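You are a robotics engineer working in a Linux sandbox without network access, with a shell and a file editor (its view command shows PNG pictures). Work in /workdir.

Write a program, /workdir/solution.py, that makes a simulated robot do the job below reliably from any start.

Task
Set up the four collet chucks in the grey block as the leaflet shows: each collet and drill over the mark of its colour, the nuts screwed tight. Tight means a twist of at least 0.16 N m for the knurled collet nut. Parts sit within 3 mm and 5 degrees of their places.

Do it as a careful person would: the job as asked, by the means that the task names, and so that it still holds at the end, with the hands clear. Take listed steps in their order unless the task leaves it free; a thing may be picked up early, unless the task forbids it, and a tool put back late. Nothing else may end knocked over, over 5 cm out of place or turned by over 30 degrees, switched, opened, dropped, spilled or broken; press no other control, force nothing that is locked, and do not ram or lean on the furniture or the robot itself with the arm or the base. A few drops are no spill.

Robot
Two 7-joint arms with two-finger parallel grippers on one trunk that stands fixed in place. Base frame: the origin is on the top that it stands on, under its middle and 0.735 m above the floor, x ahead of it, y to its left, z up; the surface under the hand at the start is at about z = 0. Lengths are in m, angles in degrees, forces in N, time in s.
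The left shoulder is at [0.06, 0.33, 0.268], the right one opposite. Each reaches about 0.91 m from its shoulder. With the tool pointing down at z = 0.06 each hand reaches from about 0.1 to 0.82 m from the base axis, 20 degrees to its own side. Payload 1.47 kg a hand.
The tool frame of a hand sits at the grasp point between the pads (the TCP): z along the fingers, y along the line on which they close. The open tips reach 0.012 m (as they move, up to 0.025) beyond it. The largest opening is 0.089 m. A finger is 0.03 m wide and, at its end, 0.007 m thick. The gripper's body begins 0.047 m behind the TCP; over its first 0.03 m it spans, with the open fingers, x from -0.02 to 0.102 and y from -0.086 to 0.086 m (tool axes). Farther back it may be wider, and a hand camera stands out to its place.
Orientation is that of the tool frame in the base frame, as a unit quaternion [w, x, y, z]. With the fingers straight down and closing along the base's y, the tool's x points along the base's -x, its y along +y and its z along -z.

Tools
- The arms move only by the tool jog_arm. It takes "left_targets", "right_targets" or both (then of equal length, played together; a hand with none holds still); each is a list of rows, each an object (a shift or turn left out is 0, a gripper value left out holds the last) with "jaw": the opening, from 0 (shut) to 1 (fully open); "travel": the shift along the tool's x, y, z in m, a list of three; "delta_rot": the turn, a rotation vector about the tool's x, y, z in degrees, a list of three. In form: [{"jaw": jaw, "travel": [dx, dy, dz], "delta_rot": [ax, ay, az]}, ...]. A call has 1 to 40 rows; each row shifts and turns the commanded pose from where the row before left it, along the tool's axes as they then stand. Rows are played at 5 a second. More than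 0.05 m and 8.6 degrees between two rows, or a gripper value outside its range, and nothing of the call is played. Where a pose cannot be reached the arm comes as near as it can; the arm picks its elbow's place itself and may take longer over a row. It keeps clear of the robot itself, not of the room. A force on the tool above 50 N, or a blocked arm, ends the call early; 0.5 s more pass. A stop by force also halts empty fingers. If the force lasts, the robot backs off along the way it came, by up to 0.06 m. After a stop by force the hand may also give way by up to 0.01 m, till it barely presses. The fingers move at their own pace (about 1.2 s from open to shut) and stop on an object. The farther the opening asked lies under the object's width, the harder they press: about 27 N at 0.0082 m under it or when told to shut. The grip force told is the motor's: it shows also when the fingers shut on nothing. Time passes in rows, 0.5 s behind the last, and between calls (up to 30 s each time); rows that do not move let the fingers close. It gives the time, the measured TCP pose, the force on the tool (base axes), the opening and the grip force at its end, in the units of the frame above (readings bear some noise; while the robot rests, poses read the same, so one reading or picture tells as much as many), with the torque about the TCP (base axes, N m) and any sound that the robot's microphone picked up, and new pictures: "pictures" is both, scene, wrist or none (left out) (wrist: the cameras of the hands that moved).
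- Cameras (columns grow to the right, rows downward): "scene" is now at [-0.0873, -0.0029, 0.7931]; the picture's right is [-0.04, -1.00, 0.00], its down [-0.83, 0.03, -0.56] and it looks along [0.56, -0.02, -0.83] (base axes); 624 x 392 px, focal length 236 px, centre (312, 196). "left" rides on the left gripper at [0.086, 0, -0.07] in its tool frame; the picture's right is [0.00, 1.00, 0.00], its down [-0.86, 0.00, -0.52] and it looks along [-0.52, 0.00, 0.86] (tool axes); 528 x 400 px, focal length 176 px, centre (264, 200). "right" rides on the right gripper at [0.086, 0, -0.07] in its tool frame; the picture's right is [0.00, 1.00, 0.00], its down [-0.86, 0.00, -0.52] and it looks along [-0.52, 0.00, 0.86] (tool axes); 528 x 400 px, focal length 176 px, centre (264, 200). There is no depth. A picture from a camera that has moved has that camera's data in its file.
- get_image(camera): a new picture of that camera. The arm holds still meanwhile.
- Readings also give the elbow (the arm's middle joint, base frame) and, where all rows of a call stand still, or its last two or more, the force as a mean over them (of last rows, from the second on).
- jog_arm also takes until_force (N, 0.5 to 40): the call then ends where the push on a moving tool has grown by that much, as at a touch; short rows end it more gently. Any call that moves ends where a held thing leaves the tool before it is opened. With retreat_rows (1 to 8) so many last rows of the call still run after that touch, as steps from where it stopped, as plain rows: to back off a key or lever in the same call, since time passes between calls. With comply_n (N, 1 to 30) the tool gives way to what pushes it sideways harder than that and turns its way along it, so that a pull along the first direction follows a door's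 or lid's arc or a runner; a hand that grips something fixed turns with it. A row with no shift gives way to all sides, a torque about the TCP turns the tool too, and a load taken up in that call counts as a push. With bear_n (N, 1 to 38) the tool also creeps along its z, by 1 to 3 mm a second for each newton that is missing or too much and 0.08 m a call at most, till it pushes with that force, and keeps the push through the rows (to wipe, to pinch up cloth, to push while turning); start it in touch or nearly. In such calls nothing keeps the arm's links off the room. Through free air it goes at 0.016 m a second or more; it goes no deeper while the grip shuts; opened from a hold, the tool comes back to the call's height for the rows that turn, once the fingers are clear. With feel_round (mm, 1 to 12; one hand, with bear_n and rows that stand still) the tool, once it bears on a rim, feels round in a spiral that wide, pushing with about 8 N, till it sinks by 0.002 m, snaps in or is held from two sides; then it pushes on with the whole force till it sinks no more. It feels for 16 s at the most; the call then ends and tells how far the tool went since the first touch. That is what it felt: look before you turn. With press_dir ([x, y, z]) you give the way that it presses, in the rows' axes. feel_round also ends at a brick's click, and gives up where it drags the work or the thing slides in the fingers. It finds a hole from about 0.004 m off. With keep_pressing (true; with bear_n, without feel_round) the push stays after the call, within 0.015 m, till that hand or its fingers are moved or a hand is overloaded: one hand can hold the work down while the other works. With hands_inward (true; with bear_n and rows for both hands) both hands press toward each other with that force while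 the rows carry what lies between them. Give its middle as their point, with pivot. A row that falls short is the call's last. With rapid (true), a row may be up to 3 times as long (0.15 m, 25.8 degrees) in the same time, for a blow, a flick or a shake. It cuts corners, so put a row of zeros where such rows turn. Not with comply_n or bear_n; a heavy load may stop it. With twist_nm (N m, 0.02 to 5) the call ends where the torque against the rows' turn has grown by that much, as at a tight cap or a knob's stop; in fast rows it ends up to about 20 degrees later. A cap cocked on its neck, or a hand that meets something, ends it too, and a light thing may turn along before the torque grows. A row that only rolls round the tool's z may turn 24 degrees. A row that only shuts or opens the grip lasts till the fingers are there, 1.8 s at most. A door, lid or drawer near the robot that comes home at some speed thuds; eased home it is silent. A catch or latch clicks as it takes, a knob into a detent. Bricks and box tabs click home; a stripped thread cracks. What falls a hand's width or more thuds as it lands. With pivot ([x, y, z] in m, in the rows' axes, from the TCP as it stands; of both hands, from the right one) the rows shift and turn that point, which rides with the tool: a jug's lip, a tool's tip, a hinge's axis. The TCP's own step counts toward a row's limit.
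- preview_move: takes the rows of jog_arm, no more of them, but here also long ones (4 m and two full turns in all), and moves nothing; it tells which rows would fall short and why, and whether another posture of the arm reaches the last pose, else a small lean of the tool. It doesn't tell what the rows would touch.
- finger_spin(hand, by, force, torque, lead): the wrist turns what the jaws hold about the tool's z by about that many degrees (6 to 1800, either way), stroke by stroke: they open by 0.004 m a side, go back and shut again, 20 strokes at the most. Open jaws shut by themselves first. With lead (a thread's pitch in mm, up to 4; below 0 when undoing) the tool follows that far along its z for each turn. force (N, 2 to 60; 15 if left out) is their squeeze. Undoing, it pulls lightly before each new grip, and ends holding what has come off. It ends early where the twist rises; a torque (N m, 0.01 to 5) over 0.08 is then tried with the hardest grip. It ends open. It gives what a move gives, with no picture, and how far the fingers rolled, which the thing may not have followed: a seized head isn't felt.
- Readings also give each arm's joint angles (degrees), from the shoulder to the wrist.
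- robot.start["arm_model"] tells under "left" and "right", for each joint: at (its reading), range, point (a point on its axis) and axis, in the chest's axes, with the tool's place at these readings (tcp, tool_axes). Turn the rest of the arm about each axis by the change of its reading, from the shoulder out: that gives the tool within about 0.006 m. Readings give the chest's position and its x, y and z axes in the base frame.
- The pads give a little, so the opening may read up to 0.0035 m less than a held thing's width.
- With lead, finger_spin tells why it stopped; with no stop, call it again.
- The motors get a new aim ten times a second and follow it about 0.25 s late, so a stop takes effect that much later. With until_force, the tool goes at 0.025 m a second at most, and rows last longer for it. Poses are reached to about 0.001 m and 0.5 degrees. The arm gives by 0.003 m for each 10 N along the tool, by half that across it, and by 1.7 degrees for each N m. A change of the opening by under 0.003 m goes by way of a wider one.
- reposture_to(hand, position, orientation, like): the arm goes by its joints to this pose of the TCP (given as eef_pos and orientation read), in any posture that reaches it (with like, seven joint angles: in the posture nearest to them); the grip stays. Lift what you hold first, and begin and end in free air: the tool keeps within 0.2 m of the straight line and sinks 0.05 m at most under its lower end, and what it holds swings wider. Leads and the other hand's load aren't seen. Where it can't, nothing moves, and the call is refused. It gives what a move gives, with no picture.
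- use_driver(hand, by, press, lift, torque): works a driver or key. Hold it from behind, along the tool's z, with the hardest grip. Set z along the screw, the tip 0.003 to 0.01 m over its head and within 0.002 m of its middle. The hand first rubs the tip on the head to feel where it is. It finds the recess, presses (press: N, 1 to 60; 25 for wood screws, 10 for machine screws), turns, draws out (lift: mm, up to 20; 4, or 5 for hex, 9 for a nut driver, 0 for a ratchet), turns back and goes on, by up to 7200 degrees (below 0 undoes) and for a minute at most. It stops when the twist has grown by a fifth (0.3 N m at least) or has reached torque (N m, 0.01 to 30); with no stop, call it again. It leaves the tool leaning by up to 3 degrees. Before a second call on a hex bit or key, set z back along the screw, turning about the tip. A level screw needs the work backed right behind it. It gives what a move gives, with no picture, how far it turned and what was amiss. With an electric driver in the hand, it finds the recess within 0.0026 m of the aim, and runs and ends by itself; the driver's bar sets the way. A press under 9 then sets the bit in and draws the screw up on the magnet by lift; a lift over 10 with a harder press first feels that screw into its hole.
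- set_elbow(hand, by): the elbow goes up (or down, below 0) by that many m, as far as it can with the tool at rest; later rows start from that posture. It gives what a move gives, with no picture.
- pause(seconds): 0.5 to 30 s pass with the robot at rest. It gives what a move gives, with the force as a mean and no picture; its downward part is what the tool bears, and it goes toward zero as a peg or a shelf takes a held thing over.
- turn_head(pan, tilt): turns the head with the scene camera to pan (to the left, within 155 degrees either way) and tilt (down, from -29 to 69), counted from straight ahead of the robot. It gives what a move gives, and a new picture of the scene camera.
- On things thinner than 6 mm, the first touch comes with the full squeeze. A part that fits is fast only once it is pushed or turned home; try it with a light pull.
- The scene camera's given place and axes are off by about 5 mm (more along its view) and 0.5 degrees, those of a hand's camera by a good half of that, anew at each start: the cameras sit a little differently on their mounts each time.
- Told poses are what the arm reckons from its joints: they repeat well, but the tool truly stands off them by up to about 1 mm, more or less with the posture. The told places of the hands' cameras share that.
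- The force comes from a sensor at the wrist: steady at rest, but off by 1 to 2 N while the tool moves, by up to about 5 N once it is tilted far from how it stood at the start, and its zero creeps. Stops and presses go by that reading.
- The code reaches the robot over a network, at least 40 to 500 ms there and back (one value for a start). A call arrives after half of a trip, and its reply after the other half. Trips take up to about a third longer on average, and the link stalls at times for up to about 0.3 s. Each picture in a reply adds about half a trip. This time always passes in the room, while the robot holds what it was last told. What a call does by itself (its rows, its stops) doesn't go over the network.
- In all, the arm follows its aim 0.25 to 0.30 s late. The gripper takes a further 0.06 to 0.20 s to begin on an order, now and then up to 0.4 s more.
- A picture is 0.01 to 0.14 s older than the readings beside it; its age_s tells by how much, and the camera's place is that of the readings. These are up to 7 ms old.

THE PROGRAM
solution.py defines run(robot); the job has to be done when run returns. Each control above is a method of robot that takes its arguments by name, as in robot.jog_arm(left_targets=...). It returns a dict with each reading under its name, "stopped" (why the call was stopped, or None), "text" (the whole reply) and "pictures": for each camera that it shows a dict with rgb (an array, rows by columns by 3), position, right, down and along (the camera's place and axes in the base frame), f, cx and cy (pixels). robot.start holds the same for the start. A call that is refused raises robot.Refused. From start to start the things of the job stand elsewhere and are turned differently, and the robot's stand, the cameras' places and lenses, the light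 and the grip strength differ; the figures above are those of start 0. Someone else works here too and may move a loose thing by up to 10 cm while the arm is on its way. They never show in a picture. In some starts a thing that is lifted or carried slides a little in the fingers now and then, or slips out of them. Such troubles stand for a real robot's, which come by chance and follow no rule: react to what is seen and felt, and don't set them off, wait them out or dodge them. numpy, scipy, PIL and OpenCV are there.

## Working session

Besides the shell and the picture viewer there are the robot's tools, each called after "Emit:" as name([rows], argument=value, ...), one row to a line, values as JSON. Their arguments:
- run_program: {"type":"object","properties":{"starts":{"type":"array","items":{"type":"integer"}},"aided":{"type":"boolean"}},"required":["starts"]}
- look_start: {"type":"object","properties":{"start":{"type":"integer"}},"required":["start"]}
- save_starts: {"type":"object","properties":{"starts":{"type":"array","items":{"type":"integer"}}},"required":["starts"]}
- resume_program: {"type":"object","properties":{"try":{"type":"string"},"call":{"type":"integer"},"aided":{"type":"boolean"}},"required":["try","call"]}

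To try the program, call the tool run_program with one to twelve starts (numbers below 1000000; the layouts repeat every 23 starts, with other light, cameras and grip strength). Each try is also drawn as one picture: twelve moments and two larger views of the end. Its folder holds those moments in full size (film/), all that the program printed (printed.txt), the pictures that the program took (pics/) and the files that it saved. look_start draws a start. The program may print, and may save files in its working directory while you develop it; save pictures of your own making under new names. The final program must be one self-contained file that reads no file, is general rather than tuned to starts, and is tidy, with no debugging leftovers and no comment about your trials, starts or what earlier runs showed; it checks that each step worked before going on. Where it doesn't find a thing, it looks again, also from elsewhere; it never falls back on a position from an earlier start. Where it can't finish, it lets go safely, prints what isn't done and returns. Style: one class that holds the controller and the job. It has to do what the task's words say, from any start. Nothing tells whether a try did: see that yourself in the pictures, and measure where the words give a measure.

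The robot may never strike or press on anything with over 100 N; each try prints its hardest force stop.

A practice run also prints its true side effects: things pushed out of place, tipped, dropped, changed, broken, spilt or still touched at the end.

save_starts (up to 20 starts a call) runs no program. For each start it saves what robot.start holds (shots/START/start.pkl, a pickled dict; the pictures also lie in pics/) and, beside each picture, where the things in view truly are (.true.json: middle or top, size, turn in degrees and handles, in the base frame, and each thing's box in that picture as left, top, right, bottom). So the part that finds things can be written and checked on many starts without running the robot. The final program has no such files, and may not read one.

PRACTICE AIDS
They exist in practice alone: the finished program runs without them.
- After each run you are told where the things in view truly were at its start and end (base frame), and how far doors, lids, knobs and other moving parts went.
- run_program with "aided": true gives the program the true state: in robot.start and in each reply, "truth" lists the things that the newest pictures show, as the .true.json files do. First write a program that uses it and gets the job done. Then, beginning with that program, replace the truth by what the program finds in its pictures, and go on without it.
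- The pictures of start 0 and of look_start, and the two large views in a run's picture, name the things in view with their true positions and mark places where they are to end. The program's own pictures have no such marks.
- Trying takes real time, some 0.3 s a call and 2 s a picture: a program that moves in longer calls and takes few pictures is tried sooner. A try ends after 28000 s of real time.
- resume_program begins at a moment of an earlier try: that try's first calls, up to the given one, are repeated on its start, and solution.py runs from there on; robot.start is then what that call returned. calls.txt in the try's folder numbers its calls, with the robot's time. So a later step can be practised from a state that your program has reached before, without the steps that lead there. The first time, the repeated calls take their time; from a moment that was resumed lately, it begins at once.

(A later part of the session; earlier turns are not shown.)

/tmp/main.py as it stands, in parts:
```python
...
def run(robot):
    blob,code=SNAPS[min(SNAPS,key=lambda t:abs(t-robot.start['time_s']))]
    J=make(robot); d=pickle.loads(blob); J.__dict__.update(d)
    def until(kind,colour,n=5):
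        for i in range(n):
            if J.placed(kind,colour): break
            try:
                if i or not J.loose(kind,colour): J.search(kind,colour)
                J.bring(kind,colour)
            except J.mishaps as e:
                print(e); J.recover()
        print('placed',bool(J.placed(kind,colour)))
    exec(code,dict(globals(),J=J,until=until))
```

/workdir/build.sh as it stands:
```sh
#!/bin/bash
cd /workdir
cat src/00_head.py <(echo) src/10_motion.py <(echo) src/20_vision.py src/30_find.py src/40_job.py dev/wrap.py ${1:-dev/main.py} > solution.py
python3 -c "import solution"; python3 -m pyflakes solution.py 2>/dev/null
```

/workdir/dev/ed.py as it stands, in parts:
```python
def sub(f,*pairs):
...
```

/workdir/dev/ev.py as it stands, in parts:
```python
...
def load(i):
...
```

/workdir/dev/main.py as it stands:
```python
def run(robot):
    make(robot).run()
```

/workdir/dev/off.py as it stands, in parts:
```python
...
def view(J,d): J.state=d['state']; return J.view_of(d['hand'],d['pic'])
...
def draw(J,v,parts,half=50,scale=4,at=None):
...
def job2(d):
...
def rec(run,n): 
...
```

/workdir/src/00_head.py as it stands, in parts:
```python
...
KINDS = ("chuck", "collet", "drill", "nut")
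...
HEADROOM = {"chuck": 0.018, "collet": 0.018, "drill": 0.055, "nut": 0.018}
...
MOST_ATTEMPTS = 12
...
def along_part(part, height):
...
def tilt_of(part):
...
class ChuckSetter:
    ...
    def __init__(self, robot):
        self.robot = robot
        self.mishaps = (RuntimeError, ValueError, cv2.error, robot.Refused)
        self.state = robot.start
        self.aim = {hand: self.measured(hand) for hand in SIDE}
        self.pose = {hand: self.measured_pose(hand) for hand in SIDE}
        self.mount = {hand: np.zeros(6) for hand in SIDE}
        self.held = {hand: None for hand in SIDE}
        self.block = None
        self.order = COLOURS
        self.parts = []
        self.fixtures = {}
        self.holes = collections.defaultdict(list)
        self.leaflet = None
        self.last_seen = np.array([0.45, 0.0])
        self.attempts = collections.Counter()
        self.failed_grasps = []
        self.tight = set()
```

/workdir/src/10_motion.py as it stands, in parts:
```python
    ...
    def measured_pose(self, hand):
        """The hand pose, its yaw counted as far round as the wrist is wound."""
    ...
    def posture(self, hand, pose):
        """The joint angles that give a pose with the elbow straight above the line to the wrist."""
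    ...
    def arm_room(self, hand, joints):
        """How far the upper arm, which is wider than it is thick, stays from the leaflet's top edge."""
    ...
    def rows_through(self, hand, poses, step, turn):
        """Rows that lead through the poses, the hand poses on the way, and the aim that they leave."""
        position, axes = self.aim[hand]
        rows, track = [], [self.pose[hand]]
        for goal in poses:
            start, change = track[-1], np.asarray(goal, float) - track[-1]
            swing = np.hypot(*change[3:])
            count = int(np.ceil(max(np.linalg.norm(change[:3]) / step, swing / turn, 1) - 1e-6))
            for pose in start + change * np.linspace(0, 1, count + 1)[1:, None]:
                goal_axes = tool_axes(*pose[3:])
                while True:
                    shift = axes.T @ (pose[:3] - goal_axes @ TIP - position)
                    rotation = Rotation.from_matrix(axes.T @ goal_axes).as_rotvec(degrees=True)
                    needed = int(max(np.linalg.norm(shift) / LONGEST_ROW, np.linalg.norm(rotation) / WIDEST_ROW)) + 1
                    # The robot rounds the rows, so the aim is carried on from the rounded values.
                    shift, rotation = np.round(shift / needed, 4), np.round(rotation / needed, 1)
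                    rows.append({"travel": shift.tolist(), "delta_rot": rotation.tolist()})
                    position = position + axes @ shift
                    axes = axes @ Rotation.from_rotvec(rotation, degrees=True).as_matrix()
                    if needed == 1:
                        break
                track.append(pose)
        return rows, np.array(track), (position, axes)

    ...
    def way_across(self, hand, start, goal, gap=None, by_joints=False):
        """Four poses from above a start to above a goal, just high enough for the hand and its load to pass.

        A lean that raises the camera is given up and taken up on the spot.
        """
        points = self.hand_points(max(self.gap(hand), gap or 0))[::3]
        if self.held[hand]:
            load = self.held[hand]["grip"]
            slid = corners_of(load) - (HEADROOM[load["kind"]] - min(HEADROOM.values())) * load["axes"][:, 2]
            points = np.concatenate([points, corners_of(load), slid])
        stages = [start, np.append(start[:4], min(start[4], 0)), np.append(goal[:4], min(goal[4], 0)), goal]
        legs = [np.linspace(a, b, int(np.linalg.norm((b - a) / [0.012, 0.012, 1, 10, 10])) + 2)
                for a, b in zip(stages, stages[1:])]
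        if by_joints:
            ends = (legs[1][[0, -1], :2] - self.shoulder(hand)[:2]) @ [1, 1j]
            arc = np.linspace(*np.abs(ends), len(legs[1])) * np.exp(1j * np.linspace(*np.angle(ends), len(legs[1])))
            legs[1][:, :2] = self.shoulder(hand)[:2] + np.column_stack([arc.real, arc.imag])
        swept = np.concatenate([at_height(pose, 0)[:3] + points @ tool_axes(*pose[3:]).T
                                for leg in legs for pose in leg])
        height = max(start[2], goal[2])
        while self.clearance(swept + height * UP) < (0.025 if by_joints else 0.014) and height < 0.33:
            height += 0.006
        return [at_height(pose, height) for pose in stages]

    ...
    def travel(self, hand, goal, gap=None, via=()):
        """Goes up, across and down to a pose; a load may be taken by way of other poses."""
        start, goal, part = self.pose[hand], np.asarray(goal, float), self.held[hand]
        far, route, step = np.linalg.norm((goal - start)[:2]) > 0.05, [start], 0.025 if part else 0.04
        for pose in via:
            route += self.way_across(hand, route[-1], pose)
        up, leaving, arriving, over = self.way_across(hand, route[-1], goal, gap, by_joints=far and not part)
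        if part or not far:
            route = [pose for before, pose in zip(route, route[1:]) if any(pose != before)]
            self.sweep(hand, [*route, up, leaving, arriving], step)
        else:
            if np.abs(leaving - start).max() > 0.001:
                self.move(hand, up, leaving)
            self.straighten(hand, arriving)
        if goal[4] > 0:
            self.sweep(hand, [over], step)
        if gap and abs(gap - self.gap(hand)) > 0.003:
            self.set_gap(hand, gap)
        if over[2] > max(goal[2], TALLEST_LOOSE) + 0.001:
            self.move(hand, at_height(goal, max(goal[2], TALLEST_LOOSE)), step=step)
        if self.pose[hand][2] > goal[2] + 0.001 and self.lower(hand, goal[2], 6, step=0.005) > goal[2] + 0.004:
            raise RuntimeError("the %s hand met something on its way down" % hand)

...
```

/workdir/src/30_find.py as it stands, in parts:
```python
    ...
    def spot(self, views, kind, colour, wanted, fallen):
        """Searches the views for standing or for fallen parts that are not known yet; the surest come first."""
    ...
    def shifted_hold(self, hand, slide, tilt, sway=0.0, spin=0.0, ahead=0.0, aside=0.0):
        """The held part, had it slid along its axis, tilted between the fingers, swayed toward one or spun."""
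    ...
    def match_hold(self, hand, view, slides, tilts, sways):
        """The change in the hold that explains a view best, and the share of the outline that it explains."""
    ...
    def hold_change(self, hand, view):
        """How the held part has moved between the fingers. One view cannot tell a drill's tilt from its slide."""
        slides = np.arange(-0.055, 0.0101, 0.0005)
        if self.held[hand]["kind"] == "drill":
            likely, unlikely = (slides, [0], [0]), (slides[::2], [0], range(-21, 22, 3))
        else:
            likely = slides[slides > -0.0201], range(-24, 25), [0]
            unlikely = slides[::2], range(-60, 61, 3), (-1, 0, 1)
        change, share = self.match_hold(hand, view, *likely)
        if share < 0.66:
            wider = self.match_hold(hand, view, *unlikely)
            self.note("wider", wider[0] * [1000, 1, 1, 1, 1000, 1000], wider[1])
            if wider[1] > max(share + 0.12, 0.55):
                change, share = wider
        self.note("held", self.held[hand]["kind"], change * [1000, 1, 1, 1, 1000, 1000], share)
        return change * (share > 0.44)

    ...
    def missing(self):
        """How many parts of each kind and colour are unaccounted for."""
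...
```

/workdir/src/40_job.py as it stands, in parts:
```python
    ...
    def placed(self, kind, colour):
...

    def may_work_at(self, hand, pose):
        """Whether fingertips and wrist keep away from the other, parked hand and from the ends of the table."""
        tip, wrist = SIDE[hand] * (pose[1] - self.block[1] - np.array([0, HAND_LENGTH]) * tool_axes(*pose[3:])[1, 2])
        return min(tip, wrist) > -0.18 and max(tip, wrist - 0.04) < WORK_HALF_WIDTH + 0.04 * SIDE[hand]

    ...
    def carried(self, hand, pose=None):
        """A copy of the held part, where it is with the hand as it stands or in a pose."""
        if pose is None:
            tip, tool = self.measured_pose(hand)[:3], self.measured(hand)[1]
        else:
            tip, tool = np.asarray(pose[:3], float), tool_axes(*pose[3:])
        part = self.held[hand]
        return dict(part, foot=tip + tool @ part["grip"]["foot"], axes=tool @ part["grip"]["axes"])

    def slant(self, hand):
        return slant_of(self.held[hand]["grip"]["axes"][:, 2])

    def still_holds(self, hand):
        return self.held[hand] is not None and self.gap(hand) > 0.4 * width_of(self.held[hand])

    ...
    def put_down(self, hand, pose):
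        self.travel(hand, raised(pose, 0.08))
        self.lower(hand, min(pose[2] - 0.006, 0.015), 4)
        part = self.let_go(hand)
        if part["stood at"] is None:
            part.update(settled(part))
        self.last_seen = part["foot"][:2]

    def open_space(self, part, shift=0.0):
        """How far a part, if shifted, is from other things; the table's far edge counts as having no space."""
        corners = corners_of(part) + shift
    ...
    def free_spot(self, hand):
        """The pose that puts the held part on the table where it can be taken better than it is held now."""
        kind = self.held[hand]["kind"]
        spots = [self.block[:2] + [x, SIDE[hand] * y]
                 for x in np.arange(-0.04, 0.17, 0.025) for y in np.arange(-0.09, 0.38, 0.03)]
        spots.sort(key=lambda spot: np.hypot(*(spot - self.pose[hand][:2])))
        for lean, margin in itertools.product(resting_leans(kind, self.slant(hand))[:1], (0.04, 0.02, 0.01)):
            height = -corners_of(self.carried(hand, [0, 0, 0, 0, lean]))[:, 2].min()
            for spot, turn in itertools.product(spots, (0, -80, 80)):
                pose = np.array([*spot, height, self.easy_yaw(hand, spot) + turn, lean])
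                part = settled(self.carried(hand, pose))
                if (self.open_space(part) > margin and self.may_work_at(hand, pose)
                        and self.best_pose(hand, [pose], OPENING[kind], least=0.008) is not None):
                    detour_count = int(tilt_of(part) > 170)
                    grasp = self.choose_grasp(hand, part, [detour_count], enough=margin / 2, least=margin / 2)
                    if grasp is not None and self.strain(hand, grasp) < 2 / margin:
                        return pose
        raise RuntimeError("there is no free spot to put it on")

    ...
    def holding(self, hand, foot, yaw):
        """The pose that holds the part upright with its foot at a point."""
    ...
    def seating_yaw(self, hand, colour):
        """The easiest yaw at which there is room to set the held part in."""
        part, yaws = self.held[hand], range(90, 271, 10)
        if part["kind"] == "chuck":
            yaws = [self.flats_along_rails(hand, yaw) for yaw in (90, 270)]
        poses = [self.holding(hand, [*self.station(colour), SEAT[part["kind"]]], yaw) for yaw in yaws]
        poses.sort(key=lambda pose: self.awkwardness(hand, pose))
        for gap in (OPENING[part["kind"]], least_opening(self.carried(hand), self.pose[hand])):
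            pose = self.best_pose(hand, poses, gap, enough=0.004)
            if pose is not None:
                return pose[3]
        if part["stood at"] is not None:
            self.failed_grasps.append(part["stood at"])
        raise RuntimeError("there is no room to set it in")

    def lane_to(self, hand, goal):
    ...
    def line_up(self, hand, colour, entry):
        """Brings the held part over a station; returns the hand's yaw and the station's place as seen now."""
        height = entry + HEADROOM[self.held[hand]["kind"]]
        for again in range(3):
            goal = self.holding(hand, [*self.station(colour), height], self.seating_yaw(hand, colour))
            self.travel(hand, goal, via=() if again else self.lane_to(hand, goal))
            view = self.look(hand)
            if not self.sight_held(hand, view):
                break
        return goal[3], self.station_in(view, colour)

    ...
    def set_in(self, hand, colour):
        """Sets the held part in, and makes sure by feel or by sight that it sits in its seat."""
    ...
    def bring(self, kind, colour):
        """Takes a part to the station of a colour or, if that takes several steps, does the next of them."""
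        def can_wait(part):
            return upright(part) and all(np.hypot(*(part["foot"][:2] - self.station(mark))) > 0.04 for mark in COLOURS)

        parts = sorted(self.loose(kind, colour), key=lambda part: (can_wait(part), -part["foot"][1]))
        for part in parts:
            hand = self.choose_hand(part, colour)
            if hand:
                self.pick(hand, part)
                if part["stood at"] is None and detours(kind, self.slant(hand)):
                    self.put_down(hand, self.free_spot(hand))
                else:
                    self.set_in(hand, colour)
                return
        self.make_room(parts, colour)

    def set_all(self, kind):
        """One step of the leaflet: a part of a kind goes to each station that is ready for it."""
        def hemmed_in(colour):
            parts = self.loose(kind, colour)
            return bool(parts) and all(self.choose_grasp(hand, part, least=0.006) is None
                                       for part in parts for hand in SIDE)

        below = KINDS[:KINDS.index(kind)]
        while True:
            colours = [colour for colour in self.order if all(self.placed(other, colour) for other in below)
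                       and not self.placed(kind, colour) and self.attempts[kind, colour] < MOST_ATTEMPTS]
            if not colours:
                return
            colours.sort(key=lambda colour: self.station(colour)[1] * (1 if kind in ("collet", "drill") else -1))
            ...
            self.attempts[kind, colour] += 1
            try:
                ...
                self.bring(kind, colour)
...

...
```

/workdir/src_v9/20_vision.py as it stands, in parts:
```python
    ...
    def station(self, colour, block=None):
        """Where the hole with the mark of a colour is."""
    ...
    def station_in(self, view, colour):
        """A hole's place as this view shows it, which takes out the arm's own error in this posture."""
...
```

```bash
cd /workdir && cat > /tmp/t.py <<'P'
exec(open('dev/off.py').read())
for f in sorted(glob.glob('/tmp/droop_*.pkl')):
    d=pickle.load(open(f,'rb')); J=job2(d); v=view(J,d); h=d['hand']
    if not hasattr(J,'fixtures'): continue
    p=J.held[h]
    slides = np.arange(-0.055, 0.0101, 0.0005)
    try:
        a=J.match_hold(h,v,slides[slides > -0.0201], range(-24, 25), [0])
        b=J.match_hold(h,v,slides[::2], range(-60, 61, 3), (-1, 0, 1))
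    except Exception as e:
        print(f,e); continue
    def err(ch):
        q=J.shifted_hold(h,*ch); c=along_part(q,.043)
        T=[t for t in d['truth'] if t['name'].endswith('chuck')]
        if not T: return None
        t=min(T,key=lambda t:np.linalg.norm(t['centre']-c)); return round(float(np.linalg.norm(c-t['centre'])*1000),1), round(float(tilt_of(q))), t['tilt']
    print(f[11:-4],p['kind'],(a[0]*[1000,1,1,1,1000,1000]).round(0)[:2],round(a[1],2),err(a[0]),'|',(b[0]*[1000,1,1,1,1000,1000]).round(0)[:4],round(b[1],2),err(b[0]))
P
python3 /tmp/t.py
```

```text
032_start1020_044 chuck [-6. 21.] 0.24 (33.8, 59, 12) | [ -6. -47.   0.   1.] 0.73 (6.5, 9, 12)
039_start1015_185 chuck [ 0. -0.] 0.86 (2.9, 98, 99) | [ 0. -0. -1.  1.] 0.87 (2.9, 98, 99)
039_start1015_192 chuck [ 2. -1.] 0.24 (33.2, 35, 36) | [-34. -59.  -1.  -0.] 0.36 (38.5, 24, 36)
042_start12_044 chuck [-0. -3.] 0.9 (2.7, 35, 36) | [ 0. -3.  1.  0.] 0.86 (2.2, 35, 36)
042_start12_056 chuck [-0.  1.] 0.26 (27.8, 91, 38) | [  9. -53.   1.  -2.] 0.89 (1.9, 38, 38)
042_start13_036 chuck [-7. -6.] 0.43 (47.1, 96, 27) | [-0. 63.  1.  1.] 0.71 (0.6, 27, 27)
042_start13_081 chuck [-2.  9.] 0.41 (18.5, 92, 55) | [-44.  43.   1.  -1.] 0.45 (49.5, 59, 55)
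042_start13_088 chuck [ -2. -28.] 0.77 (1.8, 8, 7) | [ -2. -28.   1.   1.] 0.72 (1.8, 8, 7)
042_start13_118 chuck [ 1. -1.] 0.21 (24.8, 31, 20) | [-11. -36.   1.   1.] 0.49 (13.0, 3, 20)
042_start15_047 chuck [ 0. -2.] 0.95 (1.2, 36, 37) | [ 0. -2.  1. -1.] 0.95 (1.2, 36, 37)
042_start19_035 chuck [1. 0.] 0.81 (1.5, 91, 90) | [ 1.  0. -1.  1.] 0.79 (1.5, 91, 90)
042_start19_042 chuck [-2. 10.] 0.5 (3.7, 100, 90) | [ 1. -0.  1.  0.] 0.57 (4.0, 90, 90)
042_start19_049 chuck [ 1. -1.] 0.59 (0.7, 90, 90) | [ 1. -1.  1.  0.] 0.59 (0.7, 90, 90)
042_start19_062 chuck [-0. -1.] 0.67 (0.4, 90, 90) | [-0. -1. -1.  1.] 0.65 (0.4, 90, 90)
042_start19_069 chuck [-6.  1.] 0.3 (4.7, 93, 92) | [ 1. -0.  1. -0.] 0.5 (3.5, 92, 92)
042_start19_076 chuck [1. 1.] 0.77 (1.9, 91, 90) | [1. 1. 1. 0.] 0.8 (1.9, 91, 90)
042_start19_083 chuck [1. 0.] 0.7 (1.6, 91, 90) | [ 1.  0. -1.  1.] 0.71 (1.6, 91, 90)
042_start19_090 chuck [-0.  0.] 0.62 (0.6, 91, 92) | [-0.  1.  0. -0.] 0.65 (0.6, 91, 92)
042_start19_101 chuck [ 0. -0.] 0.69 (0.3, 77, 77) | [ 0. -0. -0.  0.] 0.69 (0.3, 77, 77)
042_start19_108 chuck [1. 0.] 0.54 (3.3, 136, 135) | [ 0. -1. -1. -0.] 0.51 (3.3, 137, 135)
042_start19_158 chuck [0. 0.] 0.56 (2.9, 90, 90) | [0. 0. 1. 0.] 0.56 (2.9, 90, 90)
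042_start19_165 chuck [-0. -0.] 0.75 (1.1, 38, 39) | [ 0. -0.  0.  0.] 0.74 (1.2, 38, 39)
042_start21_040 chuck [-12.   1.] 0.36 (34.8, 90, 40) | [-12.   1.   1.  -0.] 0.34 (34.7, 90, 40)
042_start21_047 chuck [ 0. -1.] 0.91 (2.2, 37, 38) | [ 0. -1.  0. -3.] 0.91 (2.1, 37, 38)
042_start6_038 chuck [ -1. -28.] 0.8 (0.8, 10, 9) | [ -1. -28.   0.  -2.] 0.81 (0.7, 10, 9)
042_start8_038 chuck [-1. 23.] 0.25 (34.7, 61, 5) | [  1. -43.   1.  -1.] 0.78 (1.0, 5, 5)
047_start11_038 chuck [8. 2.] 0.38 (22.9, 41, 12) | [ -3. -49.   0.  -0.] 0.69 (6.4, 10, 12)
047_start1_038 chuck [-1. -2.] 0.91 (1.6, 33, 33) | [-1. -3. -0. -0.] 0.91 (1.6, 33, 33)
047_start5_039 chuck [-0. -0.] 0.78 (1.9, 37, 38) | [-0. -0. -0. -1.] 0.78 (1.9, 37, 38)
049_start17_032 chuck [-0. -0.] 0.85 (2.1, 37, 38) | [-0. -0.  0. -0.] 0.86 (2.1, 37, 38)
049_start17_071 chuck [10. -3.] 0.23 (19.7, 33, 17) | [ -2. -45.   0.   0.] 0.52 (6.5, 9, 17)
049_start17_086 chuck [-13.   6.] 0.4 (28.6, 84, 37) | [-23.  26.   1.  -0.] 0.48 (25.4, 64, 37)
049_start18_053 chuck [ 2. -1.] 0.3 (16.3, 37, 3) | [ -0. -35.  -0.  -2.] 0.85 (1.2, 3, 3)
049_start4_100 chuck [-2. -2.] 0.93 (3.5, 36, 36) | [-2. -2.  0.  1.] 0.91 (3.6, 36, 36)
```

```bash
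cd /workdir && python3 dev/snaps.py "049_start17:94:until('chuck','blue',3)" > /tmp/main.py; ./build.sh /tmp/main.py
```

```text
(no output)
```

Emit:
resume_program(try="049_start17", call=94, aided=true)

```text
start 17: the program ran to its end; ended at 417 s after 112 calls; force stops 0; side effects: chuck on the floor; picture: runs/057_start17/film.png
truly, at the start (base frame, m): collet chuck middle [0.486, -0.302, 0.048], turned -173.0 degrees; six millimetre collet middle [0.467, 0.169, 0.018], turned 76.0 degrees; six millimetre drill middle [0.345, 0.278, 0.05], turned 68.0 degrees; collet chuck middle [0.447, -0.228, 0.048], turned 137.0 degrees; eight millimetre collet middle [0.559, 0.277, 0.018], turned 71.0 degrees; eight millimetre drill middle [0.373, 0.349, 0.053], turned 68.0 degrees; collet chuck middle [0.415, -0.339, 0.048], turned -143.0 degrees; ten millimetre collet middle [0.509, 0.373, 0.018], turned 130.0 degrees; ten millimetre drill middle [0.331, 0.243, 0.056], turned 68.0 degrees; collet chuck middle [0.376, -0.264, 0.048], turned 82.0 degrees; twelve millimetre collet middle [0.482, 0.232, 0.018], turned 93.0 degrees; twelve millimetre drill middle [0.359, 0.314, 0.059], turned 68.0 degrees; knurled collet nut middle [0.535, -0.112, 0.012], turned 9.0 degrees; knurled collet nut middle [0.528, -0.035, 0.012], turned 25.0 degrees; knurled collet nut middle [0.469, 0.108, 0.012], turned 3.0 degrees; knurled collet nut middle [0.547, 0.167, 0.012], turned 14.0 degrees
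truly, at the end (base frame, m): collet chuck middle [0.486, -0.302, 0.048], turned -173.0 degrees; six millimetre collet middle [0.467, 0.169, 0.018], turned 76.0 degrees; six millimetre drill middle [0.345, 0.278, 0.05], turned 68.0 degrees; eight millimetre collet middle [0.559, 0.277, 0.018], turned 71.0 degrees; eight millimetre drill middle [0.373, 0.349, 0.053], turned 68.0 degrees; collet chuck middle [0.415, -0.339, 0.048], turned -143.0 degrees; ten millimetre collet middle [0.509, 0.373, 0.018], turned 130.0 degrees; ten millimetre drill middle [0.331, 0.243, 0.056], turned 68.0 degrees; collet chuck middle [0.41, 0.153, 0.049], turned 90.0 degrees; twelve millimetre collet middle [0.482, 0.232, 0.018], turned 93.0 degrees; twelve millimetre drill middle [0.359, 0.314, 0.059], turned 68.0 degrees; knurled collet nut middle [0.535, -0.112, 0.012], turned 9.0 degrees; knurled collet nut middle [0.531, -0.036, 0.012], turned 25.0 degrees; knurled collet nut middle [0.469, 0.108, 0.012], turned 3.0 degrees; knurled collet nut middle [0.547, 0.167, 0.012], turned 14.0 degrees; drill block middle [0.352, 0.296, 0.016], turned 68.0 degrees
there is no room to set it in
stopped in row 1 (right hand): the held thing left the tool; the commanded pose is now the measured one
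placed True
```

```bash
cd /workdir && grep -v "sight \|blobs" runs/057_start17/log.txt | cut -c1-220 | head -40; sed -n 10,26p runs/057_start17/calls.txt | cut -c1-200
```

```text
   0  139.8 == bring chuck blue v029
  16  164.2 held chuck [0.32, -0.04, 0.03, 1.21, 0.0, -0.27] 0.88
  16  164.2 picked chuck right [535.0, -21.0, 107.0, 358.0, 0.0] slant -37.27 32.0 [30.1, 21.4, 3.4, 98.5, -1.2, 60.4, -143.7]
  16  164.2 TROUBLE RuntimeError: there is no room to set it in ['until', 'bring', 'bring', 'set_in', 'insert', 'line_up', 'seating_yaw']
  16  164.2 put down [545.0, -19.0, 70.0, 133.0, -37.0]
  21  171.9    > jog_arm the right upper arm leant on something, up to 31 N
  21  171.9    NEAR LEAFLET right 5.87
  22  173.6    > jog_arm the right upper arm leant on something, up to 28 N
  27  183.7    > jog_arm heard: thud
  27  185.2 == recovered v032
  37  194.4 spot nut None [(0.81, 62), (0.38, 35), (0.37, 21), (0.36, 20)]
  37  194.4 spot chuck None [(0.42, 36), (0.39, 34)]
  37  194.4 stock 31.67 {('chuck', None): 1} []
  41  230.9 leaflet 11.210000038146973 [127.0, -42.0, 265.0] 3.2
  56  253.7 spot chuck None [(0.4, 38)]
  56  253.7 stock 28.99 {('chuck', None): 1} []
  56  253.7 == bring chuck blue v040
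  69  301.2 picked chuck right [376.0, -264.0, 65.0, 190.0, 0.0] slant 0.02 12.2 [11.2, -20.2, 0.6, 154.7, 0.5, 45.4, 1.5]
  70  301.2    > jog_arm stopped in row 1 (right hand): the held thing left the tool; the commanded pose is now the measured one
  70  302.1 TROUBLE RuntimeError: stopped in row 1 (right hand): the held thing left the tool; the commanded pose is now the measured one ['until', 'bring', 'bring', 'set_in', 'insert', 'line_up', 'travel', 'sweep', 'mov
  72  305.0 == recovered v042
  82  314.2 spot chuck None [(0.87, 125), (0.85, 123), (0.61, 95), (0.59, 83), (0.58, 81), (0.4, 50)]
  82  314.2 stock 48.65 {('chuck', None): 1} []
  86  348.7 leaflet 11.220000267028809 [127.0, -42.0, 265.0] 3.2
  96  362.4 spot chuck None [(0.38, 36), (0.33, 26), (0.32, 29), (0.32, 28), (0.31, 36), (0.31, 28)]
  96  362.4 stock 25.56 {('chuck', None): 1} []
  96  362.4 == bring chuck blue v050
 105  400.5 picked chuck right [376.0, -264.0, 65.0, 190.0, 0.0] slant -0.1 30.7 [11.3, -20.1, 0.5, 154.6, 0.1, 45.6, 1.5]
 108  407.8 held chuck [0.19, 0.28, -0.02, -0.28, 0.0, -0.32] 0.91
 110  414.7 lowered chuck blue [0.0, 0.0] 0 5.76 [-0.4, -0.4, -2.7]
10 21.2 s get_image
11 24.1 s jog_arm
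12 25.2 s jog_arm
13 25.3 s get_image
14 27.3 s reposture_to
15 28.1 s jog_arm
16 28.2 s get_image
17 30.1 s reposture_to
18 30.3 s get_image
19 31.4 s jog_arm
20 33.3 s reposture_to
21 33.4 s get_image
22 34.8 s jog_arm
23 37.3 s reposture_to
24 37.6 s get_image
25 39.6 s reposture_to
26 39.7 s get_image
```

View /workdir/runs/057_start17/film.png

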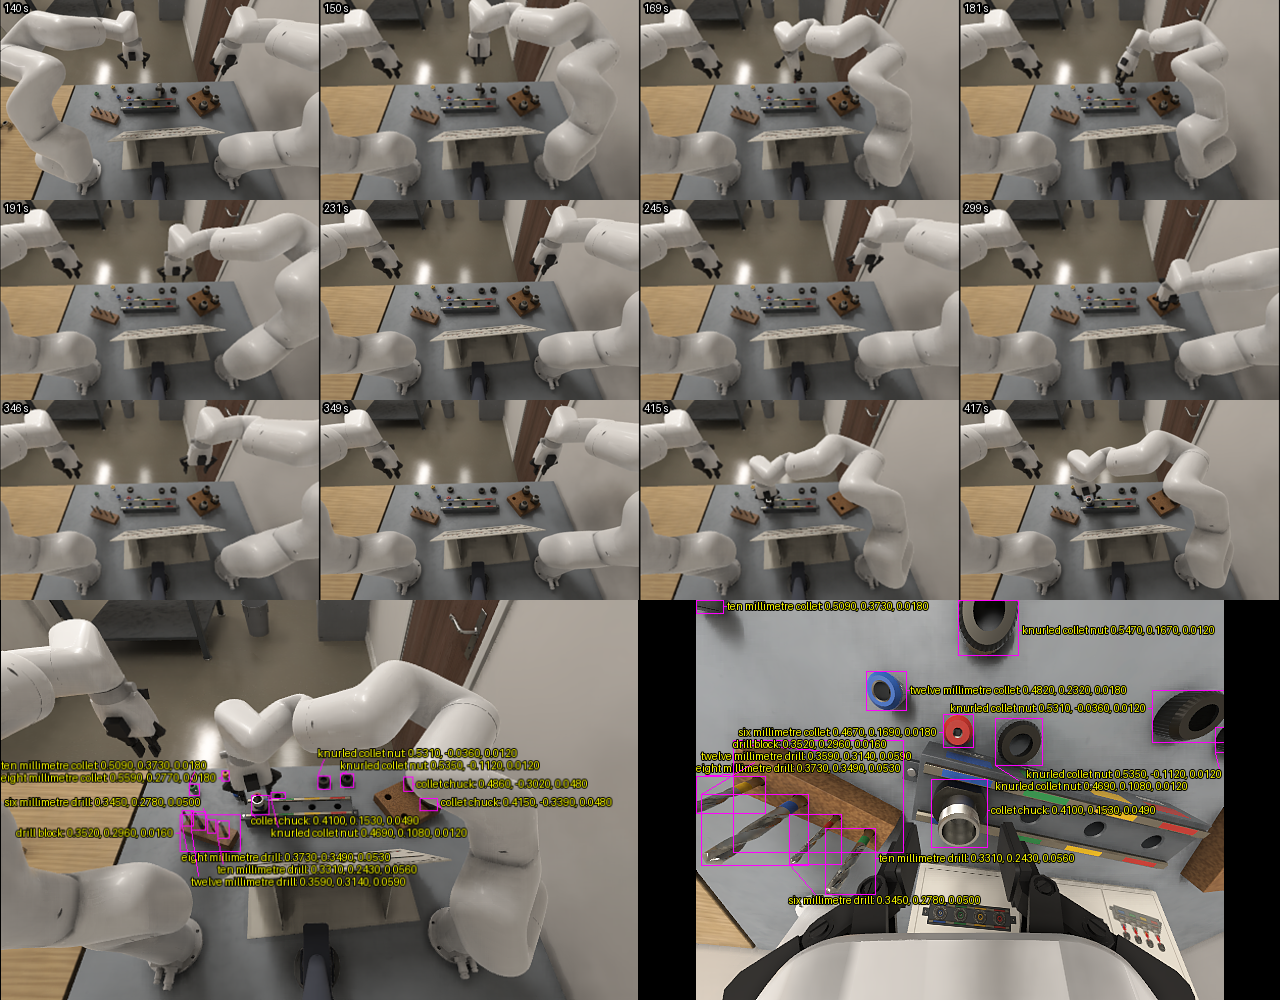

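```bash
cd /workdir && cat > /tmp/t.py <<'P'
exec(open('dev/off.py').read())
d,J,v=rec('057_start17',32)
h='right'; a=J.pose[h]; b=np.array([.545,-.019,.15,133,-37.])
print(a,J.leaflet[0])
W=J.way_across(h,a,b); print(W)
for p in np.linspace(W[1],W[2],12):
    q=J.posture(h,p); print(p,q.round(),round(J.arm_room(h,q)*1000))
print('level')
for p in [*np.linspace(W[1],np.append(W[2][:4],0),4),*np.linspace(np.append(W[2][:4],0),W[2],5)]:
    q=J.posture(h,p); print(p,q.round(),round(J.arm_room(h,q)*1000))
P
python3 /tmp/t.py; sed -n 108,124p runs/057_start17/calls.txt
```

```text
[  0.54  -0.02   0.15 357.56   0.  ] [ 0.12 -0.03  0.27]
[array([  0.54,  -0.02,   0.15, 357.56,   0.  ]), array([  0.54,  -0.02,   0.15, 357.56,   0.  ]), array([  0.55,  -0.02,   0.15, 133.  , -37.  ]), array([  0.55,  -0.02,   0.15, 133.  , -37.  ])]
[  0.54  -0.02   0.15 357.56   0.  ] [  33.   21.    0.   98.    0.   61. -145.] 49
[  0.54  -0.02   0.15 337.15  -3.36] [  34.   20.    0.  101.   -3.   58. -121.] 50
[  0.54  -0.02   0.15 316.73  -6.73] [ 36.  20.   0. 100.  -8.  59. -97.] 51
[  0.54  -0.02   0.15 296.32 -10.09] [ 37.  23.   0.  96. -11.  64. -74.] 49
[  0.54  -0.02   0.15 275.9  -13.45] [ 38.  28.   0.  88. -12.  72. -54.] 46
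[  0.54  -0.02   0.15 255.49 -16.82] [ 38.  35.   0.  76. -10.  82. -35.] 39
[  0.54  -0.02   0.15 235.07 -20.18] [ 36.  43.   0.  63.  -6.  93. -18.] 30
[  0.54  -0.02   0.15 214.66 -23.55] [ 33.  51.   0.  49.  -1. 104.  -2.] 17
[  0.54  -0.02   0.15 194.24 -26.91] [ 29.  57.   0.  39.   7. 110.  16.] 8
[  0.54  -0.02   0.15 173.83 -30.27] [ 25.  54.   0.  46.  16. 106.  32.] 11
[  0.54  -0.02   0.15 153.41 -33.64] [21. 45.  0. 63. 24. 96. 45.] 21
[  0.55  -0.02   0.15 133.   -37.  ] [18. 36.  0. 81. 33. 83. 55.] 30
level
[  0.54  -0.02   0.15 357.56   0.  ] [  33.   21.    0.   98.    0.   61. -145.] 49
[  0.54  -0.02   0.15 282.71   0.  ] [ 33.  22.   0.  98.   0.  61. -70.] 48
[  0.54  -0.02   0.15 207.85   0.  ] [33. 22.  0. 97.  0. 61.  5.] 48
[  0.55  -0.02   0.15 133.     0.  ] [33. 23.  0. 96.  0. 61. 80.] 48
[  0.55  -0.02   0.15 133.     0.  ] [33. 23.  0. 96.  0. 61. 80.] 48
[  0.55  -0.02   0.15 133.    -9.25] [29. 25.  0. 93. 10. 65. 72.] 44
[  0.55  -0.02   0.15 133.   -18.5 ] [25. 28.  0. 89. 19. 70. 65.] 40
[  0.55  -0.02   0.15 133.   -27.75] [22. 31.  0. 85. 27. 76. 59.] 36
[  0.55  -0.02   0.15 133.   -37.  ] [18. 36.  0. 81. 33. 83. 55.] 30
108 162.3 s jog_arm
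109 164.2 s jog_arm
110 164.3 s get_image
111 167.1 s jog_arm
112 168.9 s jog_arm
113 170.1 s reposture_to
114 171.9 s jog_arm
115 173.6 s jog_arm
116 175.4 s jog_arm
117 176.3 s jog_arm
118 181.2 s jog_arm
119 182.7 s jog_arm
120 183.7 s jog_arm
121 185.2 s jog_arm
122 186.8 s reposture_to
123 188.0 s jog_arm
124 189.0 s jog_arm
```

```bash
cd /workdir && python3 - <<'P'
import re,glob
for f in sorted(glob.glob('runs/0[345]*/log.txt')):
    L=open(f).read().split('\n')
    for i,l in enumerate(L):
        if ' wider ' in l:
            w=float(l.split()[-1]); s=float(L[i+1].split()[-1])
            if w>s+0.12 and w>0.42: print(f[5:-8],l[:90],'|',L[i+1][12:90])
P
```

```text
042_start13  464  930.0 wider [-11.31, -35.5, 1.01, 0.76, -9.27, -0.07] 0.49 | held chuck [0.75, -0.75, -0.0, -0.0, -0.0, -0.0] 0.21
042_start19  246  550.3 wider [0.9, -0.11, 1.0, -0.04, -0.0, 0.08] 0.5 | held chuck [-5.55, 0.92, 0.0, -0.79, -0.0, -0.07] 0.3
049_start17  292  679.3 wider [-2.3, -45.37, 0.01, 0.1, 0.3, -0.07] 0.52 | held chuck [9.93, -3.44, 0.0, 0.89, -0.0, -0.01] 0.23
049_start17  295  689.8 wider [-3.26, -33.52, 1.0, -0.96, -2.25, -0.2] 0.47 | held chuck [5.24, -1.55, -0.0, -0.27, 0.0, 0.0] 0.29
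```

```bash
cd /workdir && cp -r src src_v10 && python3 - <<'P'
exec(open('dev/ed.py').read())
import inspect
print(open('dev/ed.py').read())
P
```

```text
def sub(f,*pairs):
    f='/workdir/'+f; s=open(f).read()
    for a,b in pairs:
        assert s.count(a)==1,(f,a,s.count(a))
        s=s.replace(a,b)
    open(f,'w').write(s)
def method(f,name,new):
    import re
    f='/workdir/'+f; s=open(f).read()
    a=s.index('    def %s('%name); m=re.search(r'\n\n    (def |@|# ---)',s[a:]); b=a+m.start()+1 if m else len(s)
    open(f,'w').write(s[:a]+new.lstrip('\n')+s[b:] if new else s[:a]+s[b+1:])
```

```bash
cd /workdir && python3 - <<'P'
exec(open('dev/ed.py').read())
sub('src/10_motion.py',
('''        A lean that raises the camera is given up and taken up on the spot.
''','''        A lean that raises the camera, or any lean round a long swing, is given up and taken up on the spot.
'''),
('''        stages = [start, np.append(start[:4], min(start[4], 0)), np.append(goal[:4], min(goal[4], 0)), goal]
''','''        level = abs(goal[3] - start[3]) > 75 and not by_joints
        stages = [start, *(np.append(pose[:4], 0 if level else min(pose[4], 0)) for pose in (start, goal)), goal]
'''),
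('''        if goal[4] > 0:
            self.sweep''','''        if goal[4] != arriving[4]:
            self.sweep'''))
sub('src/00_head.py',('''        self.last_seen = np.array([0.45, 0.0])
''','''        self.last_seen = np.array([0.45, 0.0])
        self.lost_at = []
'''))
sub('src/30_find.py',
('''        self.last_seen = part["foot"][:2]

    def take_stock''','''        self.last_seen = part["foot"][:2]
        self.lost_at.append(self.last_seen)

    def take_stock'''),
('max(share + 0.12, 0.55)','np.clip(0.55, share + 0.12, share + 0.17)'))
sub('src/40_job.py',
('''        spots.sort(key=lambda spot: np.hypot(*(spot - self.pose[hand][:2])))
''','''        if self.missing():
            # A missing part may only have been hidden, and still be where it was.
            spots = [spot for spot in spots if all(np.hypot(*(spot - place)) > 0.055 for place in self.lost_at)]
        spots.sort(key=lambda spot: np.hypot(*(spot - self.pose[hand][:2])))
'''),
('''        """The easiest yaw at which there is room to set the held part in."""''','''        """The easiest yaw at which there is room to set the held part in, or None."""'''),
('''                return pose[3]
        if part["stood at"] is not None:
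            self.failed_grasps.append(part["stood at"])
        raise RuntimeError("there is no room to set it in")
''','''                return pose[3]
        return None
'''),
('''        height = entry + HEADROOM[self.held[hand]["kind"]]
        for again in range(3):
            goal = self.holding(hand, [*self.station(colour), height], self.seating_yaw(hand, colour))
''','''        part = self.held[hand]
        for again in range(3):
            yaw = self.seating_yaw(hand, colour)
            if yaw is None:
                self.failed_grasps += [] if part["stood at"] is None else [part["stood at"]]
                raise RuntimeError("there is no room to set it in")
            goal = self.holding(hand, [*self.station(colour), entry + HEADROOM[part["kind"]]], yaw)
'''),
('return goal[3], self.station_in(view, colour)','return yaw, self.station_in(view, colour)'),
('''    def may_work_at(self''','''    def ready_for(self, kind):
        """The colours of the stations at which a part of a kind comes next."""
        return [colour for colour in self.order if not self.placed(kind, colour)
                and all(self.placed(below, colour) for below in KINDS[:KINDS.index(kind)])]

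    def may_work_at(self'''),
('''                else:
                    self.set_in(hand, colour)
''','''                else:
                    marks = [colour] if part["colour"] else [colour, *self.ready_for(kind)]
                    reached = (mark for mark in marks if self.seating_yaw(hand, mark) is not None)
                    self.set_in(hand, next(reached, colour))
'''),
('''        below = KINDS[:KINDS.index(kind)]
        while True:
            colours = [colour for colour in self.order if all(self.placed(other, colour) for other in below)
                       and not self.placed(kind, colour) and self.attempts[kind, colour] < MOST_ATTEMPTS]
''','''        while True:
            colours = [colour for colour in self.ready_for(kind) if self.attempts[kind, colour] < MOST_ATTEMPTS]
'''))
P
sed -i 's/d=pickle.loads(blob); J.__dict__.update(d)/d=pickle.loads(blob); J.__dict__.update(d)/' dev/snaps.py
python3 dev/snaps.py "049_start17:94:J.lost_at=[np.array([.528,-.035])]; Dev.ready_for=lambda s,k: ['blue']; until('chuck','blue',3)" > /tmp/main.py; ./build.sh /tmp/main.py
```

```text
(no output)
```

Emit:
resume_program(try="049_start17", call=94, aided=true)

```text
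start 17: the program ran to its end; ended at 385 s after 147 calls; force stops 0; side effects: none; picture: runs/058_start17/film.png
truly, at the start (base frame, m): collet chuck middle [0.486, -0.302, 0.048], turned -173.0 degrees; six millimetre collet middle [0.467, 0.169, 0.018], turned 76.0 degrees; six millimetre drill middle [0.345, 0.278, 0.05], turned 68.0 degrees; collet chuck middle [0.447, -0.228, 0.048], turned 137.0 degrees; eight millimetre collet middle [0.559, 0.277, 0.018], turned 71.0 degrees; eight millimetre drill middle [0.373, 0.349, 0.053], turned 68.0 degrees; collet chuck middle [0.415, -0.339, 0.048], turned -143.0 degrees; ten millimetre collet middle [0.509, 0.373, 0.018], turned 130.0 degrees; ten millimetre drill middle [0.331, 0.243, 0.056], turned 68.0 degrees; collet chuck middle [0.376, -0.264, 0.048], turned 82.0 degrees; twelve millimetre collet middle [0.482, 0.232, 0.018], turned 93.0 degrees; twelve millimetre drill middle [0.359, 0.314, 0.059], turned 68.0 degrees; knurled collet nut middle [0.535, -0.112, 0.012], turned 9.0 degrees; knurled collet nut middle [0.528, -0.035, 0.012], turned 25.0 degrees; knurled collet nut middle [0.469, 0.108, 0.012], turned 3.0 degrees; knurled collet nut middle [0.547, 0.167, 0.012], turned 14.0 degrees
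truly, at the end (base frame, m): collet chuck middle [0.486, -0.302, 0.048], turned -173.0 degrees; six millimetre collet middle [0.467, 0.169, 0.018], turned 76.0 degrees; six millimetre drill middle [0.346, 0.282, 0.05], turned 69.0 degrees; collet chuck middle [0.335, 0.194, 0.025], turned 118.0 degrees; eight millimetre collet middle [0.559, 0.277, 0.018], turned 71.0 degrees; eight millimetre drill middle [0.374, 0.353, 0.053], turned 69.0 degrees; collet chuck middle [0.415, -0.339, 0.048], turned -143.0 degrees; ten millimetre collet middle [0.509, 0.373, 0.018], turned 130.0 degrees; ten millimetre drill middle [0.332, 0.247, 0.056], turned 72.0 degrees; collet chuck middle [0.376, -0.264, 0.048], turned 82.0 degrees; twelve millimetre collet middle [0.482, 0.232, 0.018], turned 93.0 degrees; twelve millimetre drill middle [0.36, 0.318, 0.059], turned 69.0 degrees; knurled collet nut middle [0.535, -0.112, 0.012], turned 9.0 degrees; knurled collet nut middle [0.525, -0.062, 0.012], turned 35.0 degrees; knurled collet nut middle [0.469, 0.108, 0.012], turned 3.0 degrees; knurled collet nut middle [0.547, 0.167, 0.012], turned 14.0 degrees
stopped in row 6 (right hand): the held thing left the tool; the commanded pose is now the measured one
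it does not sit in its seat
it did not go into its seat
placed False
```

```bash
cd /workdir && grep -v "sight \|blobs" runs/058_start17/log.txt | cut -c1-220 | head -40; cat dev/m_drop.py dev/m_notight.py
```

```text
   0  139.8 == bring chuck blue v029
  16  161.6    > jog_arm stopped in row 6 (right hand): the held thing left the tool; the commanded pose is now the measured one
  16  164.3 TROUBLE RuntimeError: stopped in row 6 (right hand): the held thing left the tool; the commanded pose is now the measured one ['until', 'bring', 'bring', 'pick', 'pick', 'move']
  18  166.8 == recovered v031
  29  180.3 spot nut None [(0.81, 61), (0.75, 61), (0.73, 60), (0.43, 24), (0.42, 24), (0.41, 37)]
  29  180.3 spot chuck None [(0.74, 105), (0.7, 108), (0.69, 107), (0.38, 53), (0.35, 38), (0.33, 36)]
  29  180.3 stock 27.65 {} [('chuck', None, [519.0, -32.0, 22.0], [0.19, 0.98, 0.01])]
  29  180.3 == bring chuck blue v035
  45  234.6 wider [-4.85, -42.15, -0.91, -0.3, 0.02, 0.08] 0.55
  45  234.6 held chuck [-4.85, -42.15, -0.91, -0.3, 0.02, 0.08] 0.55
  45  234.6 picked chuck left [532.0, 35.0, 73.0, 79.0, 0.0] slant 3.92 30.7 [37.4, 21.9, -6.1, 103.8, 2.9, 54.5, -71.2]
  49  242.5 wider [0.88, 0.22, 0.13, 0.11, -0.0, 0.05] 0.52
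  49  242.5 held chuck [0.88, 0.21, 0.02, 0.1, -0.0, 0.03] 0.52
  52  249.4 wider [0.93, 0.88, -0.84, 0.2, -0.0, -0.04] 0.48
  52  249.4 held chuck [0.96, 0.92, 0.01, 0.22, -0.0, -0.04] 0.51
  52  249.4 lowered chuck blue [0.0, 0.0] 0 13.46 [-0.2, 0.3, -4.6]
  56  253.9 wider [1.16, 0.75, -0.89, 0.31, -0.0, 0.08] 0.5
  56  253.9 held chuck [1.04, 1.15, 0.01, -0.36, -0.15, 0.11] 0.5
  56  253.9 lowered chuck blue [0.0, 0.0] -2 9.96 [0.0, 0.3, -4.5]
  60  258.3 wider [0.97, 0.78, -0.88, -0.32, -0.0, -0.08] 0.51
  60  258.3 held chuck [0.97, 0.95, 0.01, -0.15, -0.0, -0.08] 0.52
  60  258.3 lowered chuck blue [0.0, 0.0] 2 14.38 [-0.1, -0.3, -4.5]
  64  263.1 wider [1.13, 1.43, 0.04, -0.42, -0.0, -0.12] 0.53
  64  263.1 held chuck [1.03, 1.59, 0.01, -0.45, -0.09, -0.14] 0.54
  64  263.1 lowered chuck blue [0.0, 0.0] -4 9.79 [-0.2, 0.3, -4.2]
  68  268.8 wider [0.91, 0.29, 0.07, 0.01, -0.0, -0.05] 0.52
  68  268.8 held chuck [0.93, 0.31, 0.01, 0.01, 0.01, -0.06] 0.52
  68  268.8 lowered chuck blue [0.0, 0.0] 4 16.66 [-1.2, 0.2, -3.6]
  71  277.4 lowered chuck blue [2.2, 0.0] 4 6.76 [-0.4, 0.3, -2.7]
  74  279.7 in_seat chuck None [0.1, -0.0, 4.8] 0.73 122.0 1.0 err [-0.8, -0.4, -1.2] tilt 0 yaw 162.0
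  74  279.7 TROUBLE RuntimeError: it does not sit in its seat ['until', 'bring', 'bring', 'set_in', 'check_seat']
  75  281.7 == recovered v045
  86  291.5 stock 1.79 {} [('chuck', None, [410.0, 153.0, 11.0], [-0.0, 0.0, 1.0])]
  86  291.5 == bring chuck blue v049
  97  307.9 picked chuck left [409.0, 153.0, 71.0, 170.0, 0.0] slant -0.27 31.4 [24.1, -7.0, 2.9, 141.1, 0.5, 46.2, 16.9]
  99  311.0 held chuck [-0.17, 0.51, -0.01, 0.88, 0.0, -0.25] 0.67
 102  317.7 wider [0.19, 0.25, 0.95, 0.2, 0.0, -0.19] 0.56
 102  317.7 held chuck [0.29, 0.63, -0.0, 0.12, 0.23, -0.03] 0.55
 102  317.7 lowered chuck blue [0.0, 0.0] 0 10.89 [-0.2, 0.6, -2.6]
 106  321.9 wider [0.32, 0.42, 0.97, -0.18, 0.0, -0.04] 0.55
import io,contextlib
class Drop(Dev):
    fuse=None
    def pick(self,hand,part):
        if not hasattr(self,'rng'): self.rng=np.random.default_rng(SEED+int(abs(sum(self.robot.start['left_joint angles'])*100+self.robot.start['pictures']['left']['f']*1000))); self.done=set()
        self.fuse=None
        if upright(part) and part['kind']==self.task[0] and self.task not in self.done:
            self.done.add(self.task)
            if self.rng.random()<CHANCE[part['kind']] and sum(self.missing().values())+sum(not upright(p) for p in self.parts)<2: self.fuse=int(self.rng.integers(3,28))
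        super().pick(hand,part)
    def bring(self,kind,colour):
        self.task=(kind,colour); super().bring(kind,colour)
    def jog(self,hand,rows,**o):
        if self.fuse and self.held[hand] and not o and 'travel' in rows[0]:
            if self.fuse<=len(rows):
                k=self.fuse; self.fuse=None; p=self.held[hand]
                rows=[dict(r) for r in rows[:k+1]]; rows[max(k-2,0)]['jaw']=(width_of(p)+0.003)/FULL_GAP
                super().jog(hand,rows); self.set_gap(hand,0)
                self.robot.pause(seconds=1.5); self.robot.get_image(camera='scene')
                T=[t for t in self.robot.truth if t['name'].split()[-1]==p['kind'] and CN.get(t['name'].split()[0])==p['colour']]
                self.note('DROP',p['kind'],p['colour'],self.measured_pose(hand)[:3]*1000,[(t['centre'],t['tilt']) for t in T if p['colour'] or t['tilt']>3])
                return 'stopped: the held thing left the tool; the commanded pose is now the measured one'
            self.fuse-=len(rows)
        return super().jog(hand,rows,**o)
    def tighten_all(self): pass
def run(robot):
    j=make(robot,Drop)
    with contextlib.redirect_stdout(io.StringIO()) as o: j.run()
    print([l for l in o.getvalue().split('\n') if l.startswith('Stopped')],[(k,c) for k in KINDS for c in COLOURS if not j.placed(k,c)])
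SEED=4; CHANCE=dict(chuck=.3,collet=.3,drill=.35,nut=.3)
Dev.tighten_all=lambda self:None
def run(robot):
    make(robot).run()
```

```bash
cd /workdir && grep -v "sight nut\|sight collet\|sight drill\|blobs\|wider" runs/058_start17/log.txt | cut -c1-200 | tail -n +22 | grep -v "held chuck"; cat > /tmp/t.py <<'P'
exec(open('dev/off.py').read())
ims=[]
for n in (36,37,38,39,45,50,52):
    d,J,v=rec('058_start17',n); h=d['hand']
    if J.held[h]: P=[J.carried(h)]
    else: P=sorted([p for p in J.parts if p['kind']=='chuck'],key=lambda p:np.linalg.norm(p['foot']-J.pose[h][:3]))[:1]
    print(n,d['tag'],[(t['centre'],t['tilt'],t['yaw']) for t in d['truth'] if t['name'].endswith('chuck') and t['centre'][1]>-.1])
    try: ims.append(draw(J,v,P,half=80,scale=2,at=J.measured_pose(h)[:3]-[0,0,.02]))
    except Exception as e: print(e)
cv2.imwrite('/tmp/m.png',np.vstack([np.hstack(ims[:4]),np.hstack(ims[4:]+ims[:1])]))
P
python3 /tmp/t.py
```

```text
  64  263.1 lowered chuck blue [0.0, 0.0] -4 9.79 [-0.2, 0.3, -4.2]
  68  268.8 lowered chuck blue [0.0, 0.0] 4 16.66 [-1.2, 0.2, -3.6]
  71  277.4 lowered chuck blue [2.2, 0.0] 4 6.76 [-0.4, 0.3, -2.7]
  74  279.7 in_seat chuck None [0.1, -0.0, 4.8] 0.73 122.0 1.0 err [-0.8, -0.4, -1.2] tilt 0 yaw 162.0
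  74  279.7 TROUBLE RuntimeError: it does not sit in its seat ['until', 'bring', 'bring', 'set_in', 'check_seat']
  75  281.7 == recovered v045
  86  291.5 sight chuck None [0.3, 0.1, -0.0] 0.6 102.0 1.0 err [-0.5, -0.3, -1.2] tilt 0 yaw 162.0
  86  291.5 stock 1.79 {} [('chuck', None, [410.0, 153.0, 11.0], [-0.0, 0.0, 1.0])]
  86  291.5 == bring chuck blue v049
  91  300.1 sight chuck None [-0.3, 0.3, 0.0] 0.63 125.0 1.0 err [-0.8, 0.1, -1.2] tilt 0 yaw 162.0
  94  303.8 sight chuck None [-0.2, -0.4, 0.1] 0.57 150.0 1.0 err [-1.0, -0.4, -1.1] tilt 0 yaw 162.0
  97  307.9 picked chuck left [409.0, 153.0, 71.0, 170.0, 0.0] slant -0.27 31.4 [24.1, -7.0, 2.9, 141.1, 0.5, 46.2, 16.9]
 102  317.7 lowered chuck blue [0.0, 0.0] 0 10.89 [-0.2, 0.6, -2.6]
 106  321.9 lowered chuck blue [0.0, 0.0] -2 9.93 [0.0, 0.1, -4.2]
 110  327.1 lowered chuck blue [0.0, 0.0] 2 9.98 [-0.1, 0.3, -3.2]
 114  332.5 lowered chuck blue [0.0, 0.0] -4 9.98 [-0.3, 0.1, -2.7]
 118  337.2 lowered chuck blue [0.0, 0.0] 4 9.98 [-0.1, 0.3, -2.9]
 122  342.6 lowered chuck blue [0.0, 0.0] -6 10.08 [0.0, 0.1, -2.8]
 126  348.2 lowered chuck blue [0.0, 0.0] 6 9.78 [-0.3, 0.2, -2.7]
 130  354.1 lowered chuck blue [0.0, 0.0] -8 9.78 [-0.3, 0.5, -3.1]
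 134  360.5 lowered chuck blue [0.0, 0.0] 8 9.88 [-0.3, 0.6, -1.4]
 138  366.9 lowered chuck blue [0.0, 0.0] -10 9.88 [0.6, 0.1, -3.5]
 142  373.6 lowered chuck blue [0.0, 0.0] 10 9.78 [0.8, -0.1, -4.0]
 142  373.6 TROUBLE RuntimeError: it did not go into its seat ['until', 'bring', 'bring', 'set_in', 'insert']
 142  373.6 put down [409.0, 153.0, 71.0, 170.0, 0.0]
 147  384.8 == recovered v063
36 come_round [([0.528, 0.009, 0.025], 90, -11.0)]
37 come_round [([0.528, 0.009, 0.025], 90, -11.0)]
38 pick [([0.534, 0.04, 0.087], 6, 64.0)]
39 line_up [([0.411, 0.153, 0.118], 2, 158.0)]
45 check_seat [([0.41, 0.153, 0.055], 0, 162.0)]
50 come_round [([0.41, 0.153, 0.055], 0, 162.0)]
52 line_up [([0.41, 0.153, 0.113], 0, 154.0)]
```

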